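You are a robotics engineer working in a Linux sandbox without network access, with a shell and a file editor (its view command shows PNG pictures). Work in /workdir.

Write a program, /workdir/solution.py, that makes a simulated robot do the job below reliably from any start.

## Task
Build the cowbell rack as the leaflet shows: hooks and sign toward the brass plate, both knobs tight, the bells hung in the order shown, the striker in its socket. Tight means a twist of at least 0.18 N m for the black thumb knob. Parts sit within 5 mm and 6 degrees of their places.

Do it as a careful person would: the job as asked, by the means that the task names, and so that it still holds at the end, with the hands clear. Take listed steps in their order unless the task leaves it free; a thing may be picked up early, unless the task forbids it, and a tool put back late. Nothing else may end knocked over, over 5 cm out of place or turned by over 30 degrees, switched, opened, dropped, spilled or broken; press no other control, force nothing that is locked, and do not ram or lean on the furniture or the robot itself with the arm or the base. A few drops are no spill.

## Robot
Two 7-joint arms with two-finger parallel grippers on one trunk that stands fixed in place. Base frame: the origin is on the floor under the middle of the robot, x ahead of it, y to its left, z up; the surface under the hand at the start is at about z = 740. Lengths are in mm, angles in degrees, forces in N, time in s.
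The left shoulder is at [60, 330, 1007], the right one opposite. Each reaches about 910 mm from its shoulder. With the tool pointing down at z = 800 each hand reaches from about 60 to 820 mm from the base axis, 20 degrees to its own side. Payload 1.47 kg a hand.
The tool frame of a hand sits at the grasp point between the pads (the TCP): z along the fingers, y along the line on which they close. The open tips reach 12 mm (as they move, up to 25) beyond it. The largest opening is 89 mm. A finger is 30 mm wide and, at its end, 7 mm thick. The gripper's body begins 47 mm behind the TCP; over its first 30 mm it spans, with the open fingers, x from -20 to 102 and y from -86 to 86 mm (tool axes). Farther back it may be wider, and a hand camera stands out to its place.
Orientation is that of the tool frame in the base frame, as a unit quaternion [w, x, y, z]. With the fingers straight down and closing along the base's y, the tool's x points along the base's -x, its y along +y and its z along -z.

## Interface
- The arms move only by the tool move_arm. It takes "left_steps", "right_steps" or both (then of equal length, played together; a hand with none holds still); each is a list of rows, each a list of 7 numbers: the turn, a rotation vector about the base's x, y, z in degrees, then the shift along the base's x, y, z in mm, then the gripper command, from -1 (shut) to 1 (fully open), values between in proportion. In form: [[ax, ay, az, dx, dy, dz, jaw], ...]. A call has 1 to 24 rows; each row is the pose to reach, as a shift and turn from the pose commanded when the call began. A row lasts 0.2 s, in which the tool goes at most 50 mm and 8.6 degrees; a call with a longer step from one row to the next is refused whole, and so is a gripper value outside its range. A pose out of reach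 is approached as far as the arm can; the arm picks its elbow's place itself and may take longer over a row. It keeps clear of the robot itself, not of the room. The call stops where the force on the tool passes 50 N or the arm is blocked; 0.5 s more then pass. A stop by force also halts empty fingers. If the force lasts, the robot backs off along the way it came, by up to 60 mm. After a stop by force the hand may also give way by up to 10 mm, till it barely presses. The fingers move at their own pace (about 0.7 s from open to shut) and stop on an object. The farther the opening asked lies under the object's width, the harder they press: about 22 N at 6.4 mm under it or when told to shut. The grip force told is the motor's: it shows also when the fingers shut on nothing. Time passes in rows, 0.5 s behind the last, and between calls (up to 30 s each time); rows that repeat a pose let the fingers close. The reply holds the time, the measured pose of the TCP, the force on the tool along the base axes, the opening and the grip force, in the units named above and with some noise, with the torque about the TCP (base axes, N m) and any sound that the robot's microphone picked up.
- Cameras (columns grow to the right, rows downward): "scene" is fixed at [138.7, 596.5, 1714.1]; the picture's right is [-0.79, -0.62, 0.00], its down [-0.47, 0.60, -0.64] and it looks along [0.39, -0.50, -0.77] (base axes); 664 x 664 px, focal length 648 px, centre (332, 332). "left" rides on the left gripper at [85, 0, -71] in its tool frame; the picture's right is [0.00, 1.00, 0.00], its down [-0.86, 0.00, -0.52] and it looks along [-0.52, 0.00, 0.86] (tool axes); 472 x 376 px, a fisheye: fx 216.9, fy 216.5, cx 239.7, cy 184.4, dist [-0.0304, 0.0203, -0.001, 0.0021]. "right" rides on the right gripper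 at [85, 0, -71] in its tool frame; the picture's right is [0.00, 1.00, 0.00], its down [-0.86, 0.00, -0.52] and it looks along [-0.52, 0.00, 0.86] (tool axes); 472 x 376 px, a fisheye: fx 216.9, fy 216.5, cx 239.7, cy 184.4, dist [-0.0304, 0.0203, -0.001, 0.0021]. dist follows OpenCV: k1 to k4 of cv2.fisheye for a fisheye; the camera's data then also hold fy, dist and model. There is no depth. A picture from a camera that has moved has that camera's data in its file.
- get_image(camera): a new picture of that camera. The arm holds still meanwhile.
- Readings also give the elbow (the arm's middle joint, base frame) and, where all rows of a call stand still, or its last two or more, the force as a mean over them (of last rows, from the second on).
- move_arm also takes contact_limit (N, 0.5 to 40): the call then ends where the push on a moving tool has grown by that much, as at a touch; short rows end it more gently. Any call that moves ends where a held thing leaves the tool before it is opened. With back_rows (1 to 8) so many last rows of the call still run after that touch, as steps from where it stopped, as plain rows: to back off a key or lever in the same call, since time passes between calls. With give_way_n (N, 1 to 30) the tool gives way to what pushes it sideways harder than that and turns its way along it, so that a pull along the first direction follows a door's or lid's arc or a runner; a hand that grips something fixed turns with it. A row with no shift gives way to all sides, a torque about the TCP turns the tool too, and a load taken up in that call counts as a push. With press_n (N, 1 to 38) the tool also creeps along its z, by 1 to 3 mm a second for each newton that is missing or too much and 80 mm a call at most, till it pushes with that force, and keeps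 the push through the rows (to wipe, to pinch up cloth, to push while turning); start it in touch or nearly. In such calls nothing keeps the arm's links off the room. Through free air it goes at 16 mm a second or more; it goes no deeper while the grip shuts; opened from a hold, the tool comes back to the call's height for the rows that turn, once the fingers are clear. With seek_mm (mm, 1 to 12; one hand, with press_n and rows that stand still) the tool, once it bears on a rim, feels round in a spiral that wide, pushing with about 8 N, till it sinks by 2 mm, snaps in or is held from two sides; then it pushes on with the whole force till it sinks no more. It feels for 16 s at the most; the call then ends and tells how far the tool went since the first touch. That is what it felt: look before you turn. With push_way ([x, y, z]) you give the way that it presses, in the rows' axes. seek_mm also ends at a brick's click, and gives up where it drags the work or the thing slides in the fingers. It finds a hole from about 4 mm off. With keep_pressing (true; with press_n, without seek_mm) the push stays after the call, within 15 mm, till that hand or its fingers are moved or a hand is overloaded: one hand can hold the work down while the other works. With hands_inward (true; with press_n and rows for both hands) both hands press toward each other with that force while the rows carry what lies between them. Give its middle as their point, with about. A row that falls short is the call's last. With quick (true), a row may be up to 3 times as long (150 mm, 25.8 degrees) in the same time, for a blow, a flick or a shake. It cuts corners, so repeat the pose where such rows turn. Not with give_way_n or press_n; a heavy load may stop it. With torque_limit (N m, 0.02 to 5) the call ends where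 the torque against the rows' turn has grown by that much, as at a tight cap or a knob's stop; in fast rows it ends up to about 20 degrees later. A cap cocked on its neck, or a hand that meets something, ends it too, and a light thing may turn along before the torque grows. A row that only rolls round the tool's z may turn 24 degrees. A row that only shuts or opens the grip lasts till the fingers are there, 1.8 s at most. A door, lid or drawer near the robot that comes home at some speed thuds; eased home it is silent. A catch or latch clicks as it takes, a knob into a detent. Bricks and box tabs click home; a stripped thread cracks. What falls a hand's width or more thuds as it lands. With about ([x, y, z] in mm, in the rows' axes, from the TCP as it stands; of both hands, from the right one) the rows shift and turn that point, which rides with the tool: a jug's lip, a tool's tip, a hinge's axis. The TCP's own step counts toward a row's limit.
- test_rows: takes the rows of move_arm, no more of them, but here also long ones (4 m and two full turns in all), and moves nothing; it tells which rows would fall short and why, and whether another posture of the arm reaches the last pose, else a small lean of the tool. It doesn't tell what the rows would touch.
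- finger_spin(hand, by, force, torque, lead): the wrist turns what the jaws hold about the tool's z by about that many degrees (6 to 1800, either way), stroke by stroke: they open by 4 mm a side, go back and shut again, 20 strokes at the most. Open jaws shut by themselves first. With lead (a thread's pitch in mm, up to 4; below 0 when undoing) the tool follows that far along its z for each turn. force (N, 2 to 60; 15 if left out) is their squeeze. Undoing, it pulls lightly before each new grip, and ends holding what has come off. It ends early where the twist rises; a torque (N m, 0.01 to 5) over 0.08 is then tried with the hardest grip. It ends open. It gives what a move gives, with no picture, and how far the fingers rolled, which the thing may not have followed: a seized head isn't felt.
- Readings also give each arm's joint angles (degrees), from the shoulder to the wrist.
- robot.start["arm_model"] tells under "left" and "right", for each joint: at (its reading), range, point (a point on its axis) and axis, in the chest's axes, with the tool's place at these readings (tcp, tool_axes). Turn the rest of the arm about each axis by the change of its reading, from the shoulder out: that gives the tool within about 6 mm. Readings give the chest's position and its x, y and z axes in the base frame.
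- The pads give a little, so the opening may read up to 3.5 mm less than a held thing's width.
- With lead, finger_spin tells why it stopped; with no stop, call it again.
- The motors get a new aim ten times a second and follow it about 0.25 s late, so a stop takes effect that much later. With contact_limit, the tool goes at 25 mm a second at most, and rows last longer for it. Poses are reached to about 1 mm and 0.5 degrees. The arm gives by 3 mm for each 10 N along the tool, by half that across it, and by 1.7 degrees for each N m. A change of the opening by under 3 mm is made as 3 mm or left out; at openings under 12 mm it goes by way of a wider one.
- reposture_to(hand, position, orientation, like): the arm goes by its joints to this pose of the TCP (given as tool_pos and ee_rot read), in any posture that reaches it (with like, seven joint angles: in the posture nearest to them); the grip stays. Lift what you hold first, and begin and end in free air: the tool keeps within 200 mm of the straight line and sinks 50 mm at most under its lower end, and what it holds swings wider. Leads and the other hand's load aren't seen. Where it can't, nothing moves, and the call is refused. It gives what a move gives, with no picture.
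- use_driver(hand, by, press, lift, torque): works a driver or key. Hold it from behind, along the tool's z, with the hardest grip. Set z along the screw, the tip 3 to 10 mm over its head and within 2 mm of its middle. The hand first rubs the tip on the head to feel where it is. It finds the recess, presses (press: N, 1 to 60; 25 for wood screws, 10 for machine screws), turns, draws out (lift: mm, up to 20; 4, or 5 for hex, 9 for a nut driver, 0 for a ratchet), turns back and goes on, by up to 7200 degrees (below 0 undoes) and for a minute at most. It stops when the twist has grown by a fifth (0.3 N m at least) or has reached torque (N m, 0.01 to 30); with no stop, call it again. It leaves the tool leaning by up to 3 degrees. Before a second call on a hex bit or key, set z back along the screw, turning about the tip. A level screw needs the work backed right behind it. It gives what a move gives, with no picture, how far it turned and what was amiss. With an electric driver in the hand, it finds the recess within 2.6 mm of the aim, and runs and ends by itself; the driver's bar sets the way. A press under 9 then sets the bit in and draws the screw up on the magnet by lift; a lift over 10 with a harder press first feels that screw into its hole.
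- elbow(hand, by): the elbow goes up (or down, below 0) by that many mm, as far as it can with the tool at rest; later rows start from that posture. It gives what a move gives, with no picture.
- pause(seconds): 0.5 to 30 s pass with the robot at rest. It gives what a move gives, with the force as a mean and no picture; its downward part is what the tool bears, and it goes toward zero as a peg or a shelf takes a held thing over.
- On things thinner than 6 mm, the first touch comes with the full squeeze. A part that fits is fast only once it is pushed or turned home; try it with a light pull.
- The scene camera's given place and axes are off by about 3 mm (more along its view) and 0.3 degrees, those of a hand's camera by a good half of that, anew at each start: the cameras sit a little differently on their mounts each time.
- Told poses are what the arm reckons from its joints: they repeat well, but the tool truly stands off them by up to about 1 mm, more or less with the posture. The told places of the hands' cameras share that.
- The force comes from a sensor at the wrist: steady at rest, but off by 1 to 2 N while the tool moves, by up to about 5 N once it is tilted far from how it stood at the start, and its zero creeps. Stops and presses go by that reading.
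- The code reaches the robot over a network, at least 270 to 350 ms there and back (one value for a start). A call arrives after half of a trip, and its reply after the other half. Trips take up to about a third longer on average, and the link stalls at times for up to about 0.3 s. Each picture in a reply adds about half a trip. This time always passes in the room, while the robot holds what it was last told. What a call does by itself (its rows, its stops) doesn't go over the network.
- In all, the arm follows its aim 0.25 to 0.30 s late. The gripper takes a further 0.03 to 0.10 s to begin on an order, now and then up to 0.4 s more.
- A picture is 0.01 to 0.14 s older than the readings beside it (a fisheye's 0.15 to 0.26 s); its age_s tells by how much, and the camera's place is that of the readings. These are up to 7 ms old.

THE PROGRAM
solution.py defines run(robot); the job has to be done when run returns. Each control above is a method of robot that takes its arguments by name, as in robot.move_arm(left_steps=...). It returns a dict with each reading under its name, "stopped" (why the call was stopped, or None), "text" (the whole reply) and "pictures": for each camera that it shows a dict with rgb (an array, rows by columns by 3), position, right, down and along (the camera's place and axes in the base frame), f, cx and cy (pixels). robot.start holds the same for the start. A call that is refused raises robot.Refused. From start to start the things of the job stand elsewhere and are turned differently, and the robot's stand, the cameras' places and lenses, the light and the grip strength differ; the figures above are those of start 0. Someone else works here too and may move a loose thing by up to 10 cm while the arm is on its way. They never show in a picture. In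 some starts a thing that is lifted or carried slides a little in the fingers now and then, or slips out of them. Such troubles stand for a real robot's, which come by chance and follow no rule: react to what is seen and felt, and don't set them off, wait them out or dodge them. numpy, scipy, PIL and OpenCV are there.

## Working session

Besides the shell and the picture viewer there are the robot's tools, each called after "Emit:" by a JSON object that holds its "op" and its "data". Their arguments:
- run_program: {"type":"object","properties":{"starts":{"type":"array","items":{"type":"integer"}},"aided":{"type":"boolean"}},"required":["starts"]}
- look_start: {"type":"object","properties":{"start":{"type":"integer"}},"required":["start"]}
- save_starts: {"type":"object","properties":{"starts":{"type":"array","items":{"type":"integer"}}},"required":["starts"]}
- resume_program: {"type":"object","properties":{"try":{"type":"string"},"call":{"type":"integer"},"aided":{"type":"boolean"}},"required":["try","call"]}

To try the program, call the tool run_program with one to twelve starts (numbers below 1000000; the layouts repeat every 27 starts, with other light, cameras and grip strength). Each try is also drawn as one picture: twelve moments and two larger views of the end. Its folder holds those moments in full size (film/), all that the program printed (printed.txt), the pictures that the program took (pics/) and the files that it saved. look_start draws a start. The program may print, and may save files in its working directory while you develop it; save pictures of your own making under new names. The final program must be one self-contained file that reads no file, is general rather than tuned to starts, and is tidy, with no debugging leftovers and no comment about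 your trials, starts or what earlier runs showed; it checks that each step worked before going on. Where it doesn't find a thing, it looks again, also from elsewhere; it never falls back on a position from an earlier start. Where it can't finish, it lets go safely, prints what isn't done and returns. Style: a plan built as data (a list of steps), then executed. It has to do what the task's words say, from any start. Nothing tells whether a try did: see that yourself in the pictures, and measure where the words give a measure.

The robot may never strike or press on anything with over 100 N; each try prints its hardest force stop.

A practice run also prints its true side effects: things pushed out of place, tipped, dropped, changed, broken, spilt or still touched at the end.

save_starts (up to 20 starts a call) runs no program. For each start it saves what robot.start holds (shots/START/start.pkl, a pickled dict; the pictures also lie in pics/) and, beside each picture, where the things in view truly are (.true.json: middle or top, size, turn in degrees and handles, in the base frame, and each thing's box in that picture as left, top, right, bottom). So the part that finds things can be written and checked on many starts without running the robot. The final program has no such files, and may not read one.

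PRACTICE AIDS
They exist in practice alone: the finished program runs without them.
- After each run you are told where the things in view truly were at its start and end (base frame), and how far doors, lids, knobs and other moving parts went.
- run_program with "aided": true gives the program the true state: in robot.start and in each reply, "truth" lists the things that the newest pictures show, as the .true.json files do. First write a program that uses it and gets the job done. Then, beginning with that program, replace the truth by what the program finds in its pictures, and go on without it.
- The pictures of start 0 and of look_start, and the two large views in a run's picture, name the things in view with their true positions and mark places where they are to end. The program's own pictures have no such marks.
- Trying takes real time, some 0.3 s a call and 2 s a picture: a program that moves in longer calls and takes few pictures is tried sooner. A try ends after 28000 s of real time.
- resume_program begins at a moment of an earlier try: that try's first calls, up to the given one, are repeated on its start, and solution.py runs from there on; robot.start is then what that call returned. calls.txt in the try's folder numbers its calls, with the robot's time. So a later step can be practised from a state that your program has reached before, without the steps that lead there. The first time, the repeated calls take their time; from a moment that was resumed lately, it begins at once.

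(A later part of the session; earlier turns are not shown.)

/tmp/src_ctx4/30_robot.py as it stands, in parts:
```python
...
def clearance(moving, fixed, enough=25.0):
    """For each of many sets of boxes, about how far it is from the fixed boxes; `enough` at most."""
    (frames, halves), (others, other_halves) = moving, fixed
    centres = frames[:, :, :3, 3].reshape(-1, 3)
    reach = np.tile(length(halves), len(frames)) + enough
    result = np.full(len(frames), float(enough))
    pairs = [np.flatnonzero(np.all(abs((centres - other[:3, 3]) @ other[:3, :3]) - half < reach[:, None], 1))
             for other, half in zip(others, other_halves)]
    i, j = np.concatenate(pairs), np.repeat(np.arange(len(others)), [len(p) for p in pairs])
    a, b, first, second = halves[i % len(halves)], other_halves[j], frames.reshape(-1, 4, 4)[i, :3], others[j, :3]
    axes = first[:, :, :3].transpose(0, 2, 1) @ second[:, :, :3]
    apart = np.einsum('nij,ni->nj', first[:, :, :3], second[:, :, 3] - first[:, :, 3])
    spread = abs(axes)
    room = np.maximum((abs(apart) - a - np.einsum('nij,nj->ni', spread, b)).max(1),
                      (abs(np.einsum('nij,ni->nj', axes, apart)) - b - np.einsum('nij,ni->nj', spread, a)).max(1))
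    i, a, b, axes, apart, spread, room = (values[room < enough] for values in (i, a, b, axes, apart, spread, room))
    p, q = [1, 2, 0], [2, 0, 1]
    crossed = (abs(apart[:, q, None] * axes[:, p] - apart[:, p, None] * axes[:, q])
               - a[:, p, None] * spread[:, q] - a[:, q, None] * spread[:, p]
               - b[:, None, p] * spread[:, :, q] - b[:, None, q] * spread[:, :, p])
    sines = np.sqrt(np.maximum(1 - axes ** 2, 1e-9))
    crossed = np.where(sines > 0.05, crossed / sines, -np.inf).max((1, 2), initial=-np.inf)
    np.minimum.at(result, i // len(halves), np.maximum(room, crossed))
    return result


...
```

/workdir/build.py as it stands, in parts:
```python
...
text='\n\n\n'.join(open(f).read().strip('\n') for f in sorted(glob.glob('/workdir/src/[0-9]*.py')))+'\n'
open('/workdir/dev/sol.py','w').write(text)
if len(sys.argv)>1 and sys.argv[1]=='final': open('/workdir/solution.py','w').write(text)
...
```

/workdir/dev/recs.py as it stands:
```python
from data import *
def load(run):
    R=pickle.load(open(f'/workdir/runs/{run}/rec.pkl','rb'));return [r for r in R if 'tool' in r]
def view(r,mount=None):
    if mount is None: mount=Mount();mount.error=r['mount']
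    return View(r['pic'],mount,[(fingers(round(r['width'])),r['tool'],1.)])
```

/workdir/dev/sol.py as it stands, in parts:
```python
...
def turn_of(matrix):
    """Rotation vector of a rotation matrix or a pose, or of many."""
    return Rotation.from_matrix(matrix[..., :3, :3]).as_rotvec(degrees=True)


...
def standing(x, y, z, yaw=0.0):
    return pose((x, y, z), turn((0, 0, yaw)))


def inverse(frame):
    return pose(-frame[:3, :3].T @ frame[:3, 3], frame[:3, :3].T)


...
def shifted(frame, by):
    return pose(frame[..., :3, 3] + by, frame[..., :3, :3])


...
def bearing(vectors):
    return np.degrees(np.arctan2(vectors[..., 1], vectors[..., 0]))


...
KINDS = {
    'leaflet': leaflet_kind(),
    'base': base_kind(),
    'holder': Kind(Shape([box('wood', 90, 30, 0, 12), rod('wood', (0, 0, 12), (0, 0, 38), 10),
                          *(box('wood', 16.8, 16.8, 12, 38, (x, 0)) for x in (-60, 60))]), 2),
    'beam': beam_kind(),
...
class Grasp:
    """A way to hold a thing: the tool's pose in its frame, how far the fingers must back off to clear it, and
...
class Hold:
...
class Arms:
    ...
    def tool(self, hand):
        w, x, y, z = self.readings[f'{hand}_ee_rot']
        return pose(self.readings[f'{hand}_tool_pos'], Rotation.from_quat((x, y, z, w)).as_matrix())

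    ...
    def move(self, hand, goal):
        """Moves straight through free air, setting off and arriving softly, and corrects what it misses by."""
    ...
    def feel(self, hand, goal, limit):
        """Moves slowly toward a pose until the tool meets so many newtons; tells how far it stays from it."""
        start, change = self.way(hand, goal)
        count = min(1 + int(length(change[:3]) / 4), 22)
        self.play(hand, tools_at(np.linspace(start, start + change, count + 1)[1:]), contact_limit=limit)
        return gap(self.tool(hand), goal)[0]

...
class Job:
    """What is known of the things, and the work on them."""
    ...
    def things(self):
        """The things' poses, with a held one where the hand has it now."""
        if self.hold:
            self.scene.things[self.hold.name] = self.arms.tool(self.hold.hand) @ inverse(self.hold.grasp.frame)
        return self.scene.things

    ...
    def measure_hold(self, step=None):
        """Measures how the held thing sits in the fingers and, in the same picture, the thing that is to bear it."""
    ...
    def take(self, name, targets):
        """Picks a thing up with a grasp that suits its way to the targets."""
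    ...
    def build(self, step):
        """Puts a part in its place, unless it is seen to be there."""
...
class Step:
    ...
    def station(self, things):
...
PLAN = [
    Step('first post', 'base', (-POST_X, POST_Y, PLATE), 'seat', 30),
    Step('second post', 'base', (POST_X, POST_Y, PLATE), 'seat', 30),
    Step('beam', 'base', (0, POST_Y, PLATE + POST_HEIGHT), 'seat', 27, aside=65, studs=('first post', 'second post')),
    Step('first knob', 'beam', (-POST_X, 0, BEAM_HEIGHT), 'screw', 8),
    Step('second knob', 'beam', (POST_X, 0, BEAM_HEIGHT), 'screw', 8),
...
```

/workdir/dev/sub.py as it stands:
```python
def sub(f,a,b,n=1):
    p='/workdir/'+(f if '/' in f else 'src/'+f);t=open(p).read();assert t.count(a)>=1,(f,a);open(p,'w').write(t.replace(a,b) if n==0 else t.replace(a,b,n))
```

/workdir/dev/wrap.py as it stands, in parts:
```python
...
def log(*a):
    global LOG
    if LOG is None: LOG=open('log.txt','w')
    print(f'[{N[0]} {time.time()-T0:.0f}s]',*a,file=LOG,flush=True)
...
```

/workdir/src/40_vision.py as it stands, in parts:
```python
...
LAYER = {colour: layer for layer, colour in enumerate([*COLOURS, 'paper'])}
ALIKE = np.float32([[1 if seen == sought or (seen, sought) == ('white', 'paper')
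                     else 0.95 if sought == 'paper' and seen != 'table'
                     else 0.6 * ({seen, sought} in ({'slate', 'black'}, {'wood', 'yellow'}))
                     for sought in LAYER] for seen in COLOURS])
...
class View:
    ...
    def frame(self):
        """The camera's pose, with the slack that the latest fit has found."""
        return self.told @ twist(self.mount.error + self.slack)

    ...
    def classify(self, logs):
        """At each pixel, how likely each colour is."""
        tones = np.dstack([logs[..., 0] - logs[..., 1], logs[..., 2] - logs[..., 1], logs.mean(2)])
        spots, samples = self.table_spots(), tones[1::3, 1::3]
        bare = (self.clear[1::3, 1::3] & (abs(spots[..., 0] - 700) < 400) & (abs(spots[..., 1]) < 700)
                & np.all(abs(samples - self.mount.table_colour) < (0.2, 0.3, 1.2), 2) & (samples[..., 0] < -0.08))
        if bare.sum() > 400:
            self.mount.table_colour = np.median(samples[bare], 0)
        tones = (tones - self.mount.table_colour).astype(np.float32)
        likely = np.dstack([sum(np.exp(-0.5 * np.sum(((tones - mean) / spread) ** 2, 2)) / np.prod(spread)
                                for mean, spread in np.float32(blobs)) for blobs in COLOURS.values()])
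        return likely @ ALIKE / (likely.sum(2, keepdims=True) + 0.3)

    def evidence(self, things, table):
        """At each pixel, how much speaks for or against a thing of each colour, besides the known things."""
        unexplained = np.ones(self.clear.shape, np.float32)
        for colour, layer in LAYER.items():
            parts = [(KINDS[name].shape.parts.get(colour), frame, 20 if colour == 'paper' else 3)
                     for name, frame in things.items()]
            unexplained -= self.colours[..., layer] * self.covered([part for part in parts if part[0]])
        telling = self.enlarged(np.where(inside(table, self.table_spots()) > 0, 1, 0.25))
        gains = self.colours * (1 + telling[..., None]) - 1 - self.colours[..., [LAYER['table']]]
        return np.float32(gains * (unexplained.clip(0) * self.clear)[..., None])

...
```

```bash
cd /workdir && cat > /tmp/e5.py <<'E'
import sys; sys.path.insert(0,'/workdir/dev')
from sub import sub
sub('30_robot.py','''    centres = frames[:, :, :3, 3].reshape(-1, 3)
''','''    if len(frames) > 300:
        return np.concatenate([clearance((part, halves), fixed, enough) for part in np.array_split(frames, 2)])
    centres = frames[:, :, :3, 3].reshape(-1, 3)
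''')
sub('40_vision.py','return likely @ ALIKE / (likely.sum(2, keepdims=True) + 0.3)','return np.float16(likely @ ALIKE / (likely.sum(2, keepdims=True) + 0.3))')
sub('40_vision.py','''        gains = self.colours * (1 + telling[..., None]) - 1 - self.colours[..., [LAYER['table']]]
        return np.float32(gains * (unexplained.clip(0) * self.clear)[..., None])''','''        gains = colours * np.float32(1 + telling[..., None]) - 1 - colours[..., [LAYER['table']]]
        return np.float16(gains * (unexplained.clip(0) * self.clear)[..., None])''')
sub('40_vision.py','''        unexplained = np.ones(self.clear.shape, np.float32)
''','''        colours, unexplained = np.float32(self.colours), np.ones(self.clear.shape, np.float32)
''')
sub('40_vision.py','unexplained -= self.colours[','unexplained -= colours[')
E
python /tmp/e5.py; python build.py; dev/par.sh dev/mock.py 6 3; cat > dev/x_beam.py <<'E'
from recs import *
import wrap as W,sol
def job(robot,call):
    j=Job(robot);R=[r for r in load('016_start6') if r['call']>call][0];T=dict(R['things']);j.scene.things=T;j.scene.table=R['table']
    for h,(e,i,c) in pickle.load(open('/workdir/v/mount_016_start6.pkl','rb')).items(): m=j.arms.mounts[h];m.error,m.information,m.table_colour=e,i,c
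    for k,z in(('base',740),('first post',760),('second post',760)): T[k]=standing(*T[k][:2,3],z,bearing(T[k][:3,0]))
    return j,R
def x(robot):
    j,R=job(robot,94);a=j.arms;h='left';st=PLAN[2];j.built={'first post','second post'};j.begun=j.built|{'beam'};W.N[0]=94
    j.hold=Hold('beam',h,Grasp(R['hold'][1],KINDS['beam'].pinches[0],60));a.jaws[h]=0
    def at(d): return shifted(st.station(j.things).frame,st.station(j.things).frame[:3,:3]@d)@j.hold.grasp.frame
    for side in (-65,65,-65):
        a.move(h,at(np.array([0,side,44.])));j.measure_hold(st);W.log('EST',side,at(np.zeros(3))[:3,3],turn_of(st.station(j.things).frame)[2].round(2))
    for d in ((0,0),(0,1),(0,-1),(0,2),(0,-2),(2,0),(-2,0),(0,3),(0,-3),(3,0),(-3,0),(0,1.5),(0,-1.5)):
        a.move(h,at(np.array([*d,34.])));t=at(np.array([*d,19.]));a.feel(h,t,3)
        W.log('TRY',d,'off',(a.tool(h)-t)[:3,3]@j.things['base'][:3,:3],'F',a.readings['left_wrist_force'],'T',a.readings['left_torque'],bool(a.readings['stopped']))
        a.move(h,at(np.array([*d,40.])));j.measure_hold();W.log('  pitch',turn_of(j.things['beam']@inverse(st.station(j.things).frame)))
    j.build(st);j.build(PLAN[3]);j.tight.clear()
    j.take('first knob',[PLAN[3].station(j.things)]);W.log('UNSCREWED',a.readings['text'][:300])
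def run(robot): W.run(robot,x)
E
echo -e "import sys; sys.path.insert(0,'/workdir/dev')\nfrom x_beam import run" > solution.py; sed -n 92,96p runs/016_start6/calls.txt
```

```text
1838 lines
6 11 calls 286 sim 849 cpu 56 MB 290 {}
3 11 calls 333 sim 954 cpu 62 MB 286 {'RELAY': 2, 'FIND': 1, 'stroke': 1}
92 240.4 s get_image
93 244.3 s move_arm
94 246.0 s move_arm
95 246.3 s get_image
96 248.4 s move_arm
```

Emit:
{"op": "resume_program", "data": {"try": "016_start6", "call": 94, "aided": true}}

```text
start 6: the program ran to its end; ended at 759 s after 110 calls; force stops 0; side effects: rk knob0 is still touched; picture: runs/018_start6/film.png
truly, at the start (base frame, mm): slate rack base middle [587.0, 128.0, 765.0], turned -88.0 degrees; oak post middle [489.0, 383.0, 840.0], turned -86.0 degrees; oak post middle [609.0, 392.0, 840.0], turned -86.0 degrees; hook beam middle [398.0, 55.0, 753.0], turned -87.0 degrees; supper sign middle [585.0, 496.0, 765.0], turned -40.0 degrees; red cowbell middle [533.0, -205.0, 782.0], turned -32.0 degrees; yellow cowbell middle [392.0, -189.0, 778.0], turned -137.0 degrees; green cowbell middle [434.0, -343.0, 776.0], turned -50.0 degrees; white cowbell middle [681.0, -175.0, 773.0], turned 97.0 degrees; bell striker middle [549.0, 388.0, 805.0], turned -86.0 degrees; black thumb knob middle [708.0, 124.0, 751.0], turned 129.0 degrees; black thumb knob middle [413.0, 419.0, 751.0], turned 22.0 degrees; wooden parts holder middle [549.0, 388.0, 760.0], turned 4.0 degrees; bell rack leaflet middle [862.0, 10.0, 873.0], turned -86.0 degrees
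truly, at the end (base frame, mm): slate rack base middle [587.0, 128.0, 765.0], turned -88.0 degrees; oak post middle [605.0, 297.0, 849.0], turned -88.0 degrees; oak post middle [614.0, -40.0, 848.0], turned -88.0 degrees; hook beam middle [588.0, 129.0, 924.0], turned -88.0 degrees; supper sign middle [585.0, 496.0, 765.0], turned -40.0 degrees; red cowbell middle [533.0, -205.0, 782.0], turned -32.0 degrees; yellow cowbell middle [392.0, -189.0, 778.0], turned -137.0 degrees; green cowbell middle [434.0, -343.0, 776.0], turned -50.0 degrees; white cowbell middle [681.0, -175.0, 773.0], turned 97.0 degrees; bell striker middle [548.0, 388.0, 805.0], turned -86.0 degrees; black thumb knob middle [602.0, 298.0, 975.0], turned -43.0 degrees; black thumb knob middle [413.0, 419.0, 751.0], turned 22.0 degrees; wooden parts holder middle [548.0, 388.0, 760.0], turned 4.0 degrees; bell rack leaflet middle [862.0, 10.0, 873.0], turned -86.0 degrees
```

```bash
cd /workdir; ls runs/018_start6; grep -nE "EST|TRY|pitch|UNSCREWED|TROUBLE" runs/018_start6/log.txt | cut -c1-220 | head -80
```

```text
calls.txt
film
film.png
i164_beam.jpg
i192_first_knob.jpg
log.txt
o096_base.jpg
o096_beam.jpg
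o098_base.jpg
o098_beam.jpg
o100_base.jpg
o100_beam.jpg
o104_beam.jpg
o108_beam.jpg
o112_beam.jpg
o116_beam.jpg
o120_beam.jpg
o124_beam.jpg
o128_beam.jpg
o132_beam.jpg
o136_beam.jpg
o140_beam.jpg
o144_beam.jpg
o148_beam.jpg
o152_beam.jpg
o154_base.jpg
o154_beam.jpg
o169_first_knob.jpg
o174_first_knob.jpg
o178_beam.jpg
o178_first_knob.jpg
o180_beam.jpg
o180_first_knob.jpg
o196_first_knob.jpg
o204_first_knob.jpg
pics
printed.txt
rec.pkl
solution.py
4:[96 517s] EST -65 [610.8 128.6 938.2] -88.49
8:[98 526s] EST 65 [611.1 129.3 938.2] -88.69
12:[100 535s] EST -65 [610.7 128.7 938.8] -88.48
14:[102 546s] TRY (0, 0) off [-0.  -0.2  0.1] F [0.0, 0.1, -1.8] T [0.0, 0.01, 0.0] False
17:[104 551s]   pitch [-0.1 -0.  -0.1]
19:[106 562s] TRY (0, 1) off [0.2 0.5 0.3] F [0.0, 0.1, -0.2] T [-0.25, 0.03, 0.0] False
22:[108 568s]   pitch [-2.2 -0.1  0.3]
24:[110 577s] TRY (0, -1) off [ 0.3  0.5 -0.3] F [-0.2, -0.1, -1.8] T [0.03, -0.02, 0.01] False
27:[112 583s]   pitch [0.3 0.  0. ]
29:[114 591s] TRY (0, 2) off [0.  0.5 8.4] F [-0.2, -0.3, -0.4] T [0.06, 0.03, 0.01] True
32:[116 597s]   pitch [-0.  -0.2  0. ]
34:[118 606s] TRY (0, -2) off [ 0.3 -0.4 -0.4] F [-0.1, -0.2, -2.1] T [0.04, -0.02, 0.0] False
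37:[120 612s]   pitch [-0.1 -0.1  0. ]
39:[122 620s] TRY (2, 0) off [0.7 0.6 8.8] F [-0.4, -0.5, -0.4] T [0.23, -0.02, 0.03] True
42:[124 628s]   pitch [-0.3  0.4  0.1]
44:[126 637s] TRY (-2, 0) off [-0.1 -0.5 -0.4] F [-0.2, -0.4, -1.9] T [0.08, -0.01, 0.01] False
47:[128 643s]   pitch [-0.3 -0.2 -0.4]
49:[130 652s] TRY (0, 3) off [-0.8  0.2  8.5] F [0.2, 0.0, -0.8] T [-0.02, 0.02, 0.02] True
52:[132 659s]   pitch [0.  0.4 0.1]
54:[134 667s] TRY (0, -3) off [0.5 0.2 8.8] F [-0.2, -0.3, -0.1] T [0.12, 0.0, 0.01] True
57:[136 673s]   pitch [-0.  -0.3  0. ]
59:[138 681s] TRY (3, 0) off [0.  0.6 9.1] F [-0.3, -0.4, -0.5] T [0.1, 0.0, 0.02] True
62:[140 687s]   pitch [ 0.1  0.4 -0.4]
64:[142 695s] TRY (-3, 0) off [-0.3  0.   9. ] F [-0.2, 0.0, -0.3] T [0.12, 0.01, 0.01] True
67:[144 701s]   pitch [-0.2 -0.3  0.1]
69:[146 712s] TRY (0, 1.5) off [-0.  -0.5  0.2] F [-0.4, -0.3, -0.3] T [-0.24, -0.04, 0.01] False
72:[148 718s]   pitch [-2.2 -0.2 -0.4]
74:[150 729s] TRY (0, -1.5) off [-0.3  0.2 -0.1] F [-0.3, -0.5, -2.1] T [0.09, -0.03, 0.01] False
77:[152 736s]   pitch [-0.7 -0.1 -0.1]
116:[204 2466s] UNSCREWED t: 758.2
```

```bash
cd /workdir; cat dev/x_beam.py; wc -l src/*
```

```text
from recs import *
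import wrap as W,sol
def job(robot,call):
    j=Job(robot);R=[r for r in load('016_start6') if r['call']>call][0];T=dict(R['things']);j.scene.things=T;j.scene.table=R['table']
    for h,(e,i,c) in pickle.load(open('/workdir/v/mount_016_start6.pkl','rb')).items(): m=j.arms.mounts[h];m.error,m.information,m.table_colour=e,i,c
    for k,z in(('base',740),('first post',760),('second post',760)): T[k]=standing(*T[k][:2,3],z,bearing(T[k][:3,0]))
    return j,R
def x(robot):
    j,R=job(robot,94);a=j.arms;h='left';st=PLAN[2];j.built={'first post','second post'};j.begun=j.built|{'beam'};W.N[0]=94
    j.hold=Hold('beam',h,Grasp(R['hold'][1],KINDS['beam'].pinches[0],60));a.jaws[h]=0
    def at(d): return shifted(st.station(j.things).frame,st.station(j.things).frame[:3,:3]@d)@j.hold.grasp.frame
    for side in (-65,65,-65):
        a.move(h,at(np.array([0,side,44.])));j.measure_hold(st);W.log('EST',side,at(np.zeros(3))[:3,3],turn_of(st.station(j.things).frame)[2].round(2))
    for d in ((0,0),(0,1),(0,-1),(0,2),(0,-2),(2,0),(-2,0),(0,3),(0,-3),(3,0),(-3,0),(0,1.5),(0,-1.5)):
        a.move(h,at(np.array([*d,34.])));t=at(np.array([*d,19.]));a.feel(h,t,3)
        W.log('TRY',d,'off',(a.tool(h)-t)[:3,3]@j.things['base'][:3,:3],'F',a.readings['left_wrist_force'],'T',a.readings['left_torque'],bool(a.readings['stopped']))
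        a.move(h,at(np.array([*d,40.])));j.measure_hold();W.log('  pitch',turn_of(j.things['beam']@inverse(st.station(j.things).frame)))
    j.build(st);j.build(PLAN[3]);j.tight.clear()
    j.take('first knob',[PLAN[3].station(j.things)]);W.log('UNSCREWED',a.readings['text'][:300])
def run(robot): W.run(robot,x)
   25 src/00_head.py
   77 src/10_geometry.py
  253 src/20_shapes.py
  133 src/30_robot.py
  250 src/40_vision.py
  142 src/45_search.py
  269 src/50_planning.py
   69 src/55_sliding.py
  106 src/60_arms.py
  426 src/70_job.py
   49 src/80_plan.py
   17 src/90_run.py
 1816 total
```

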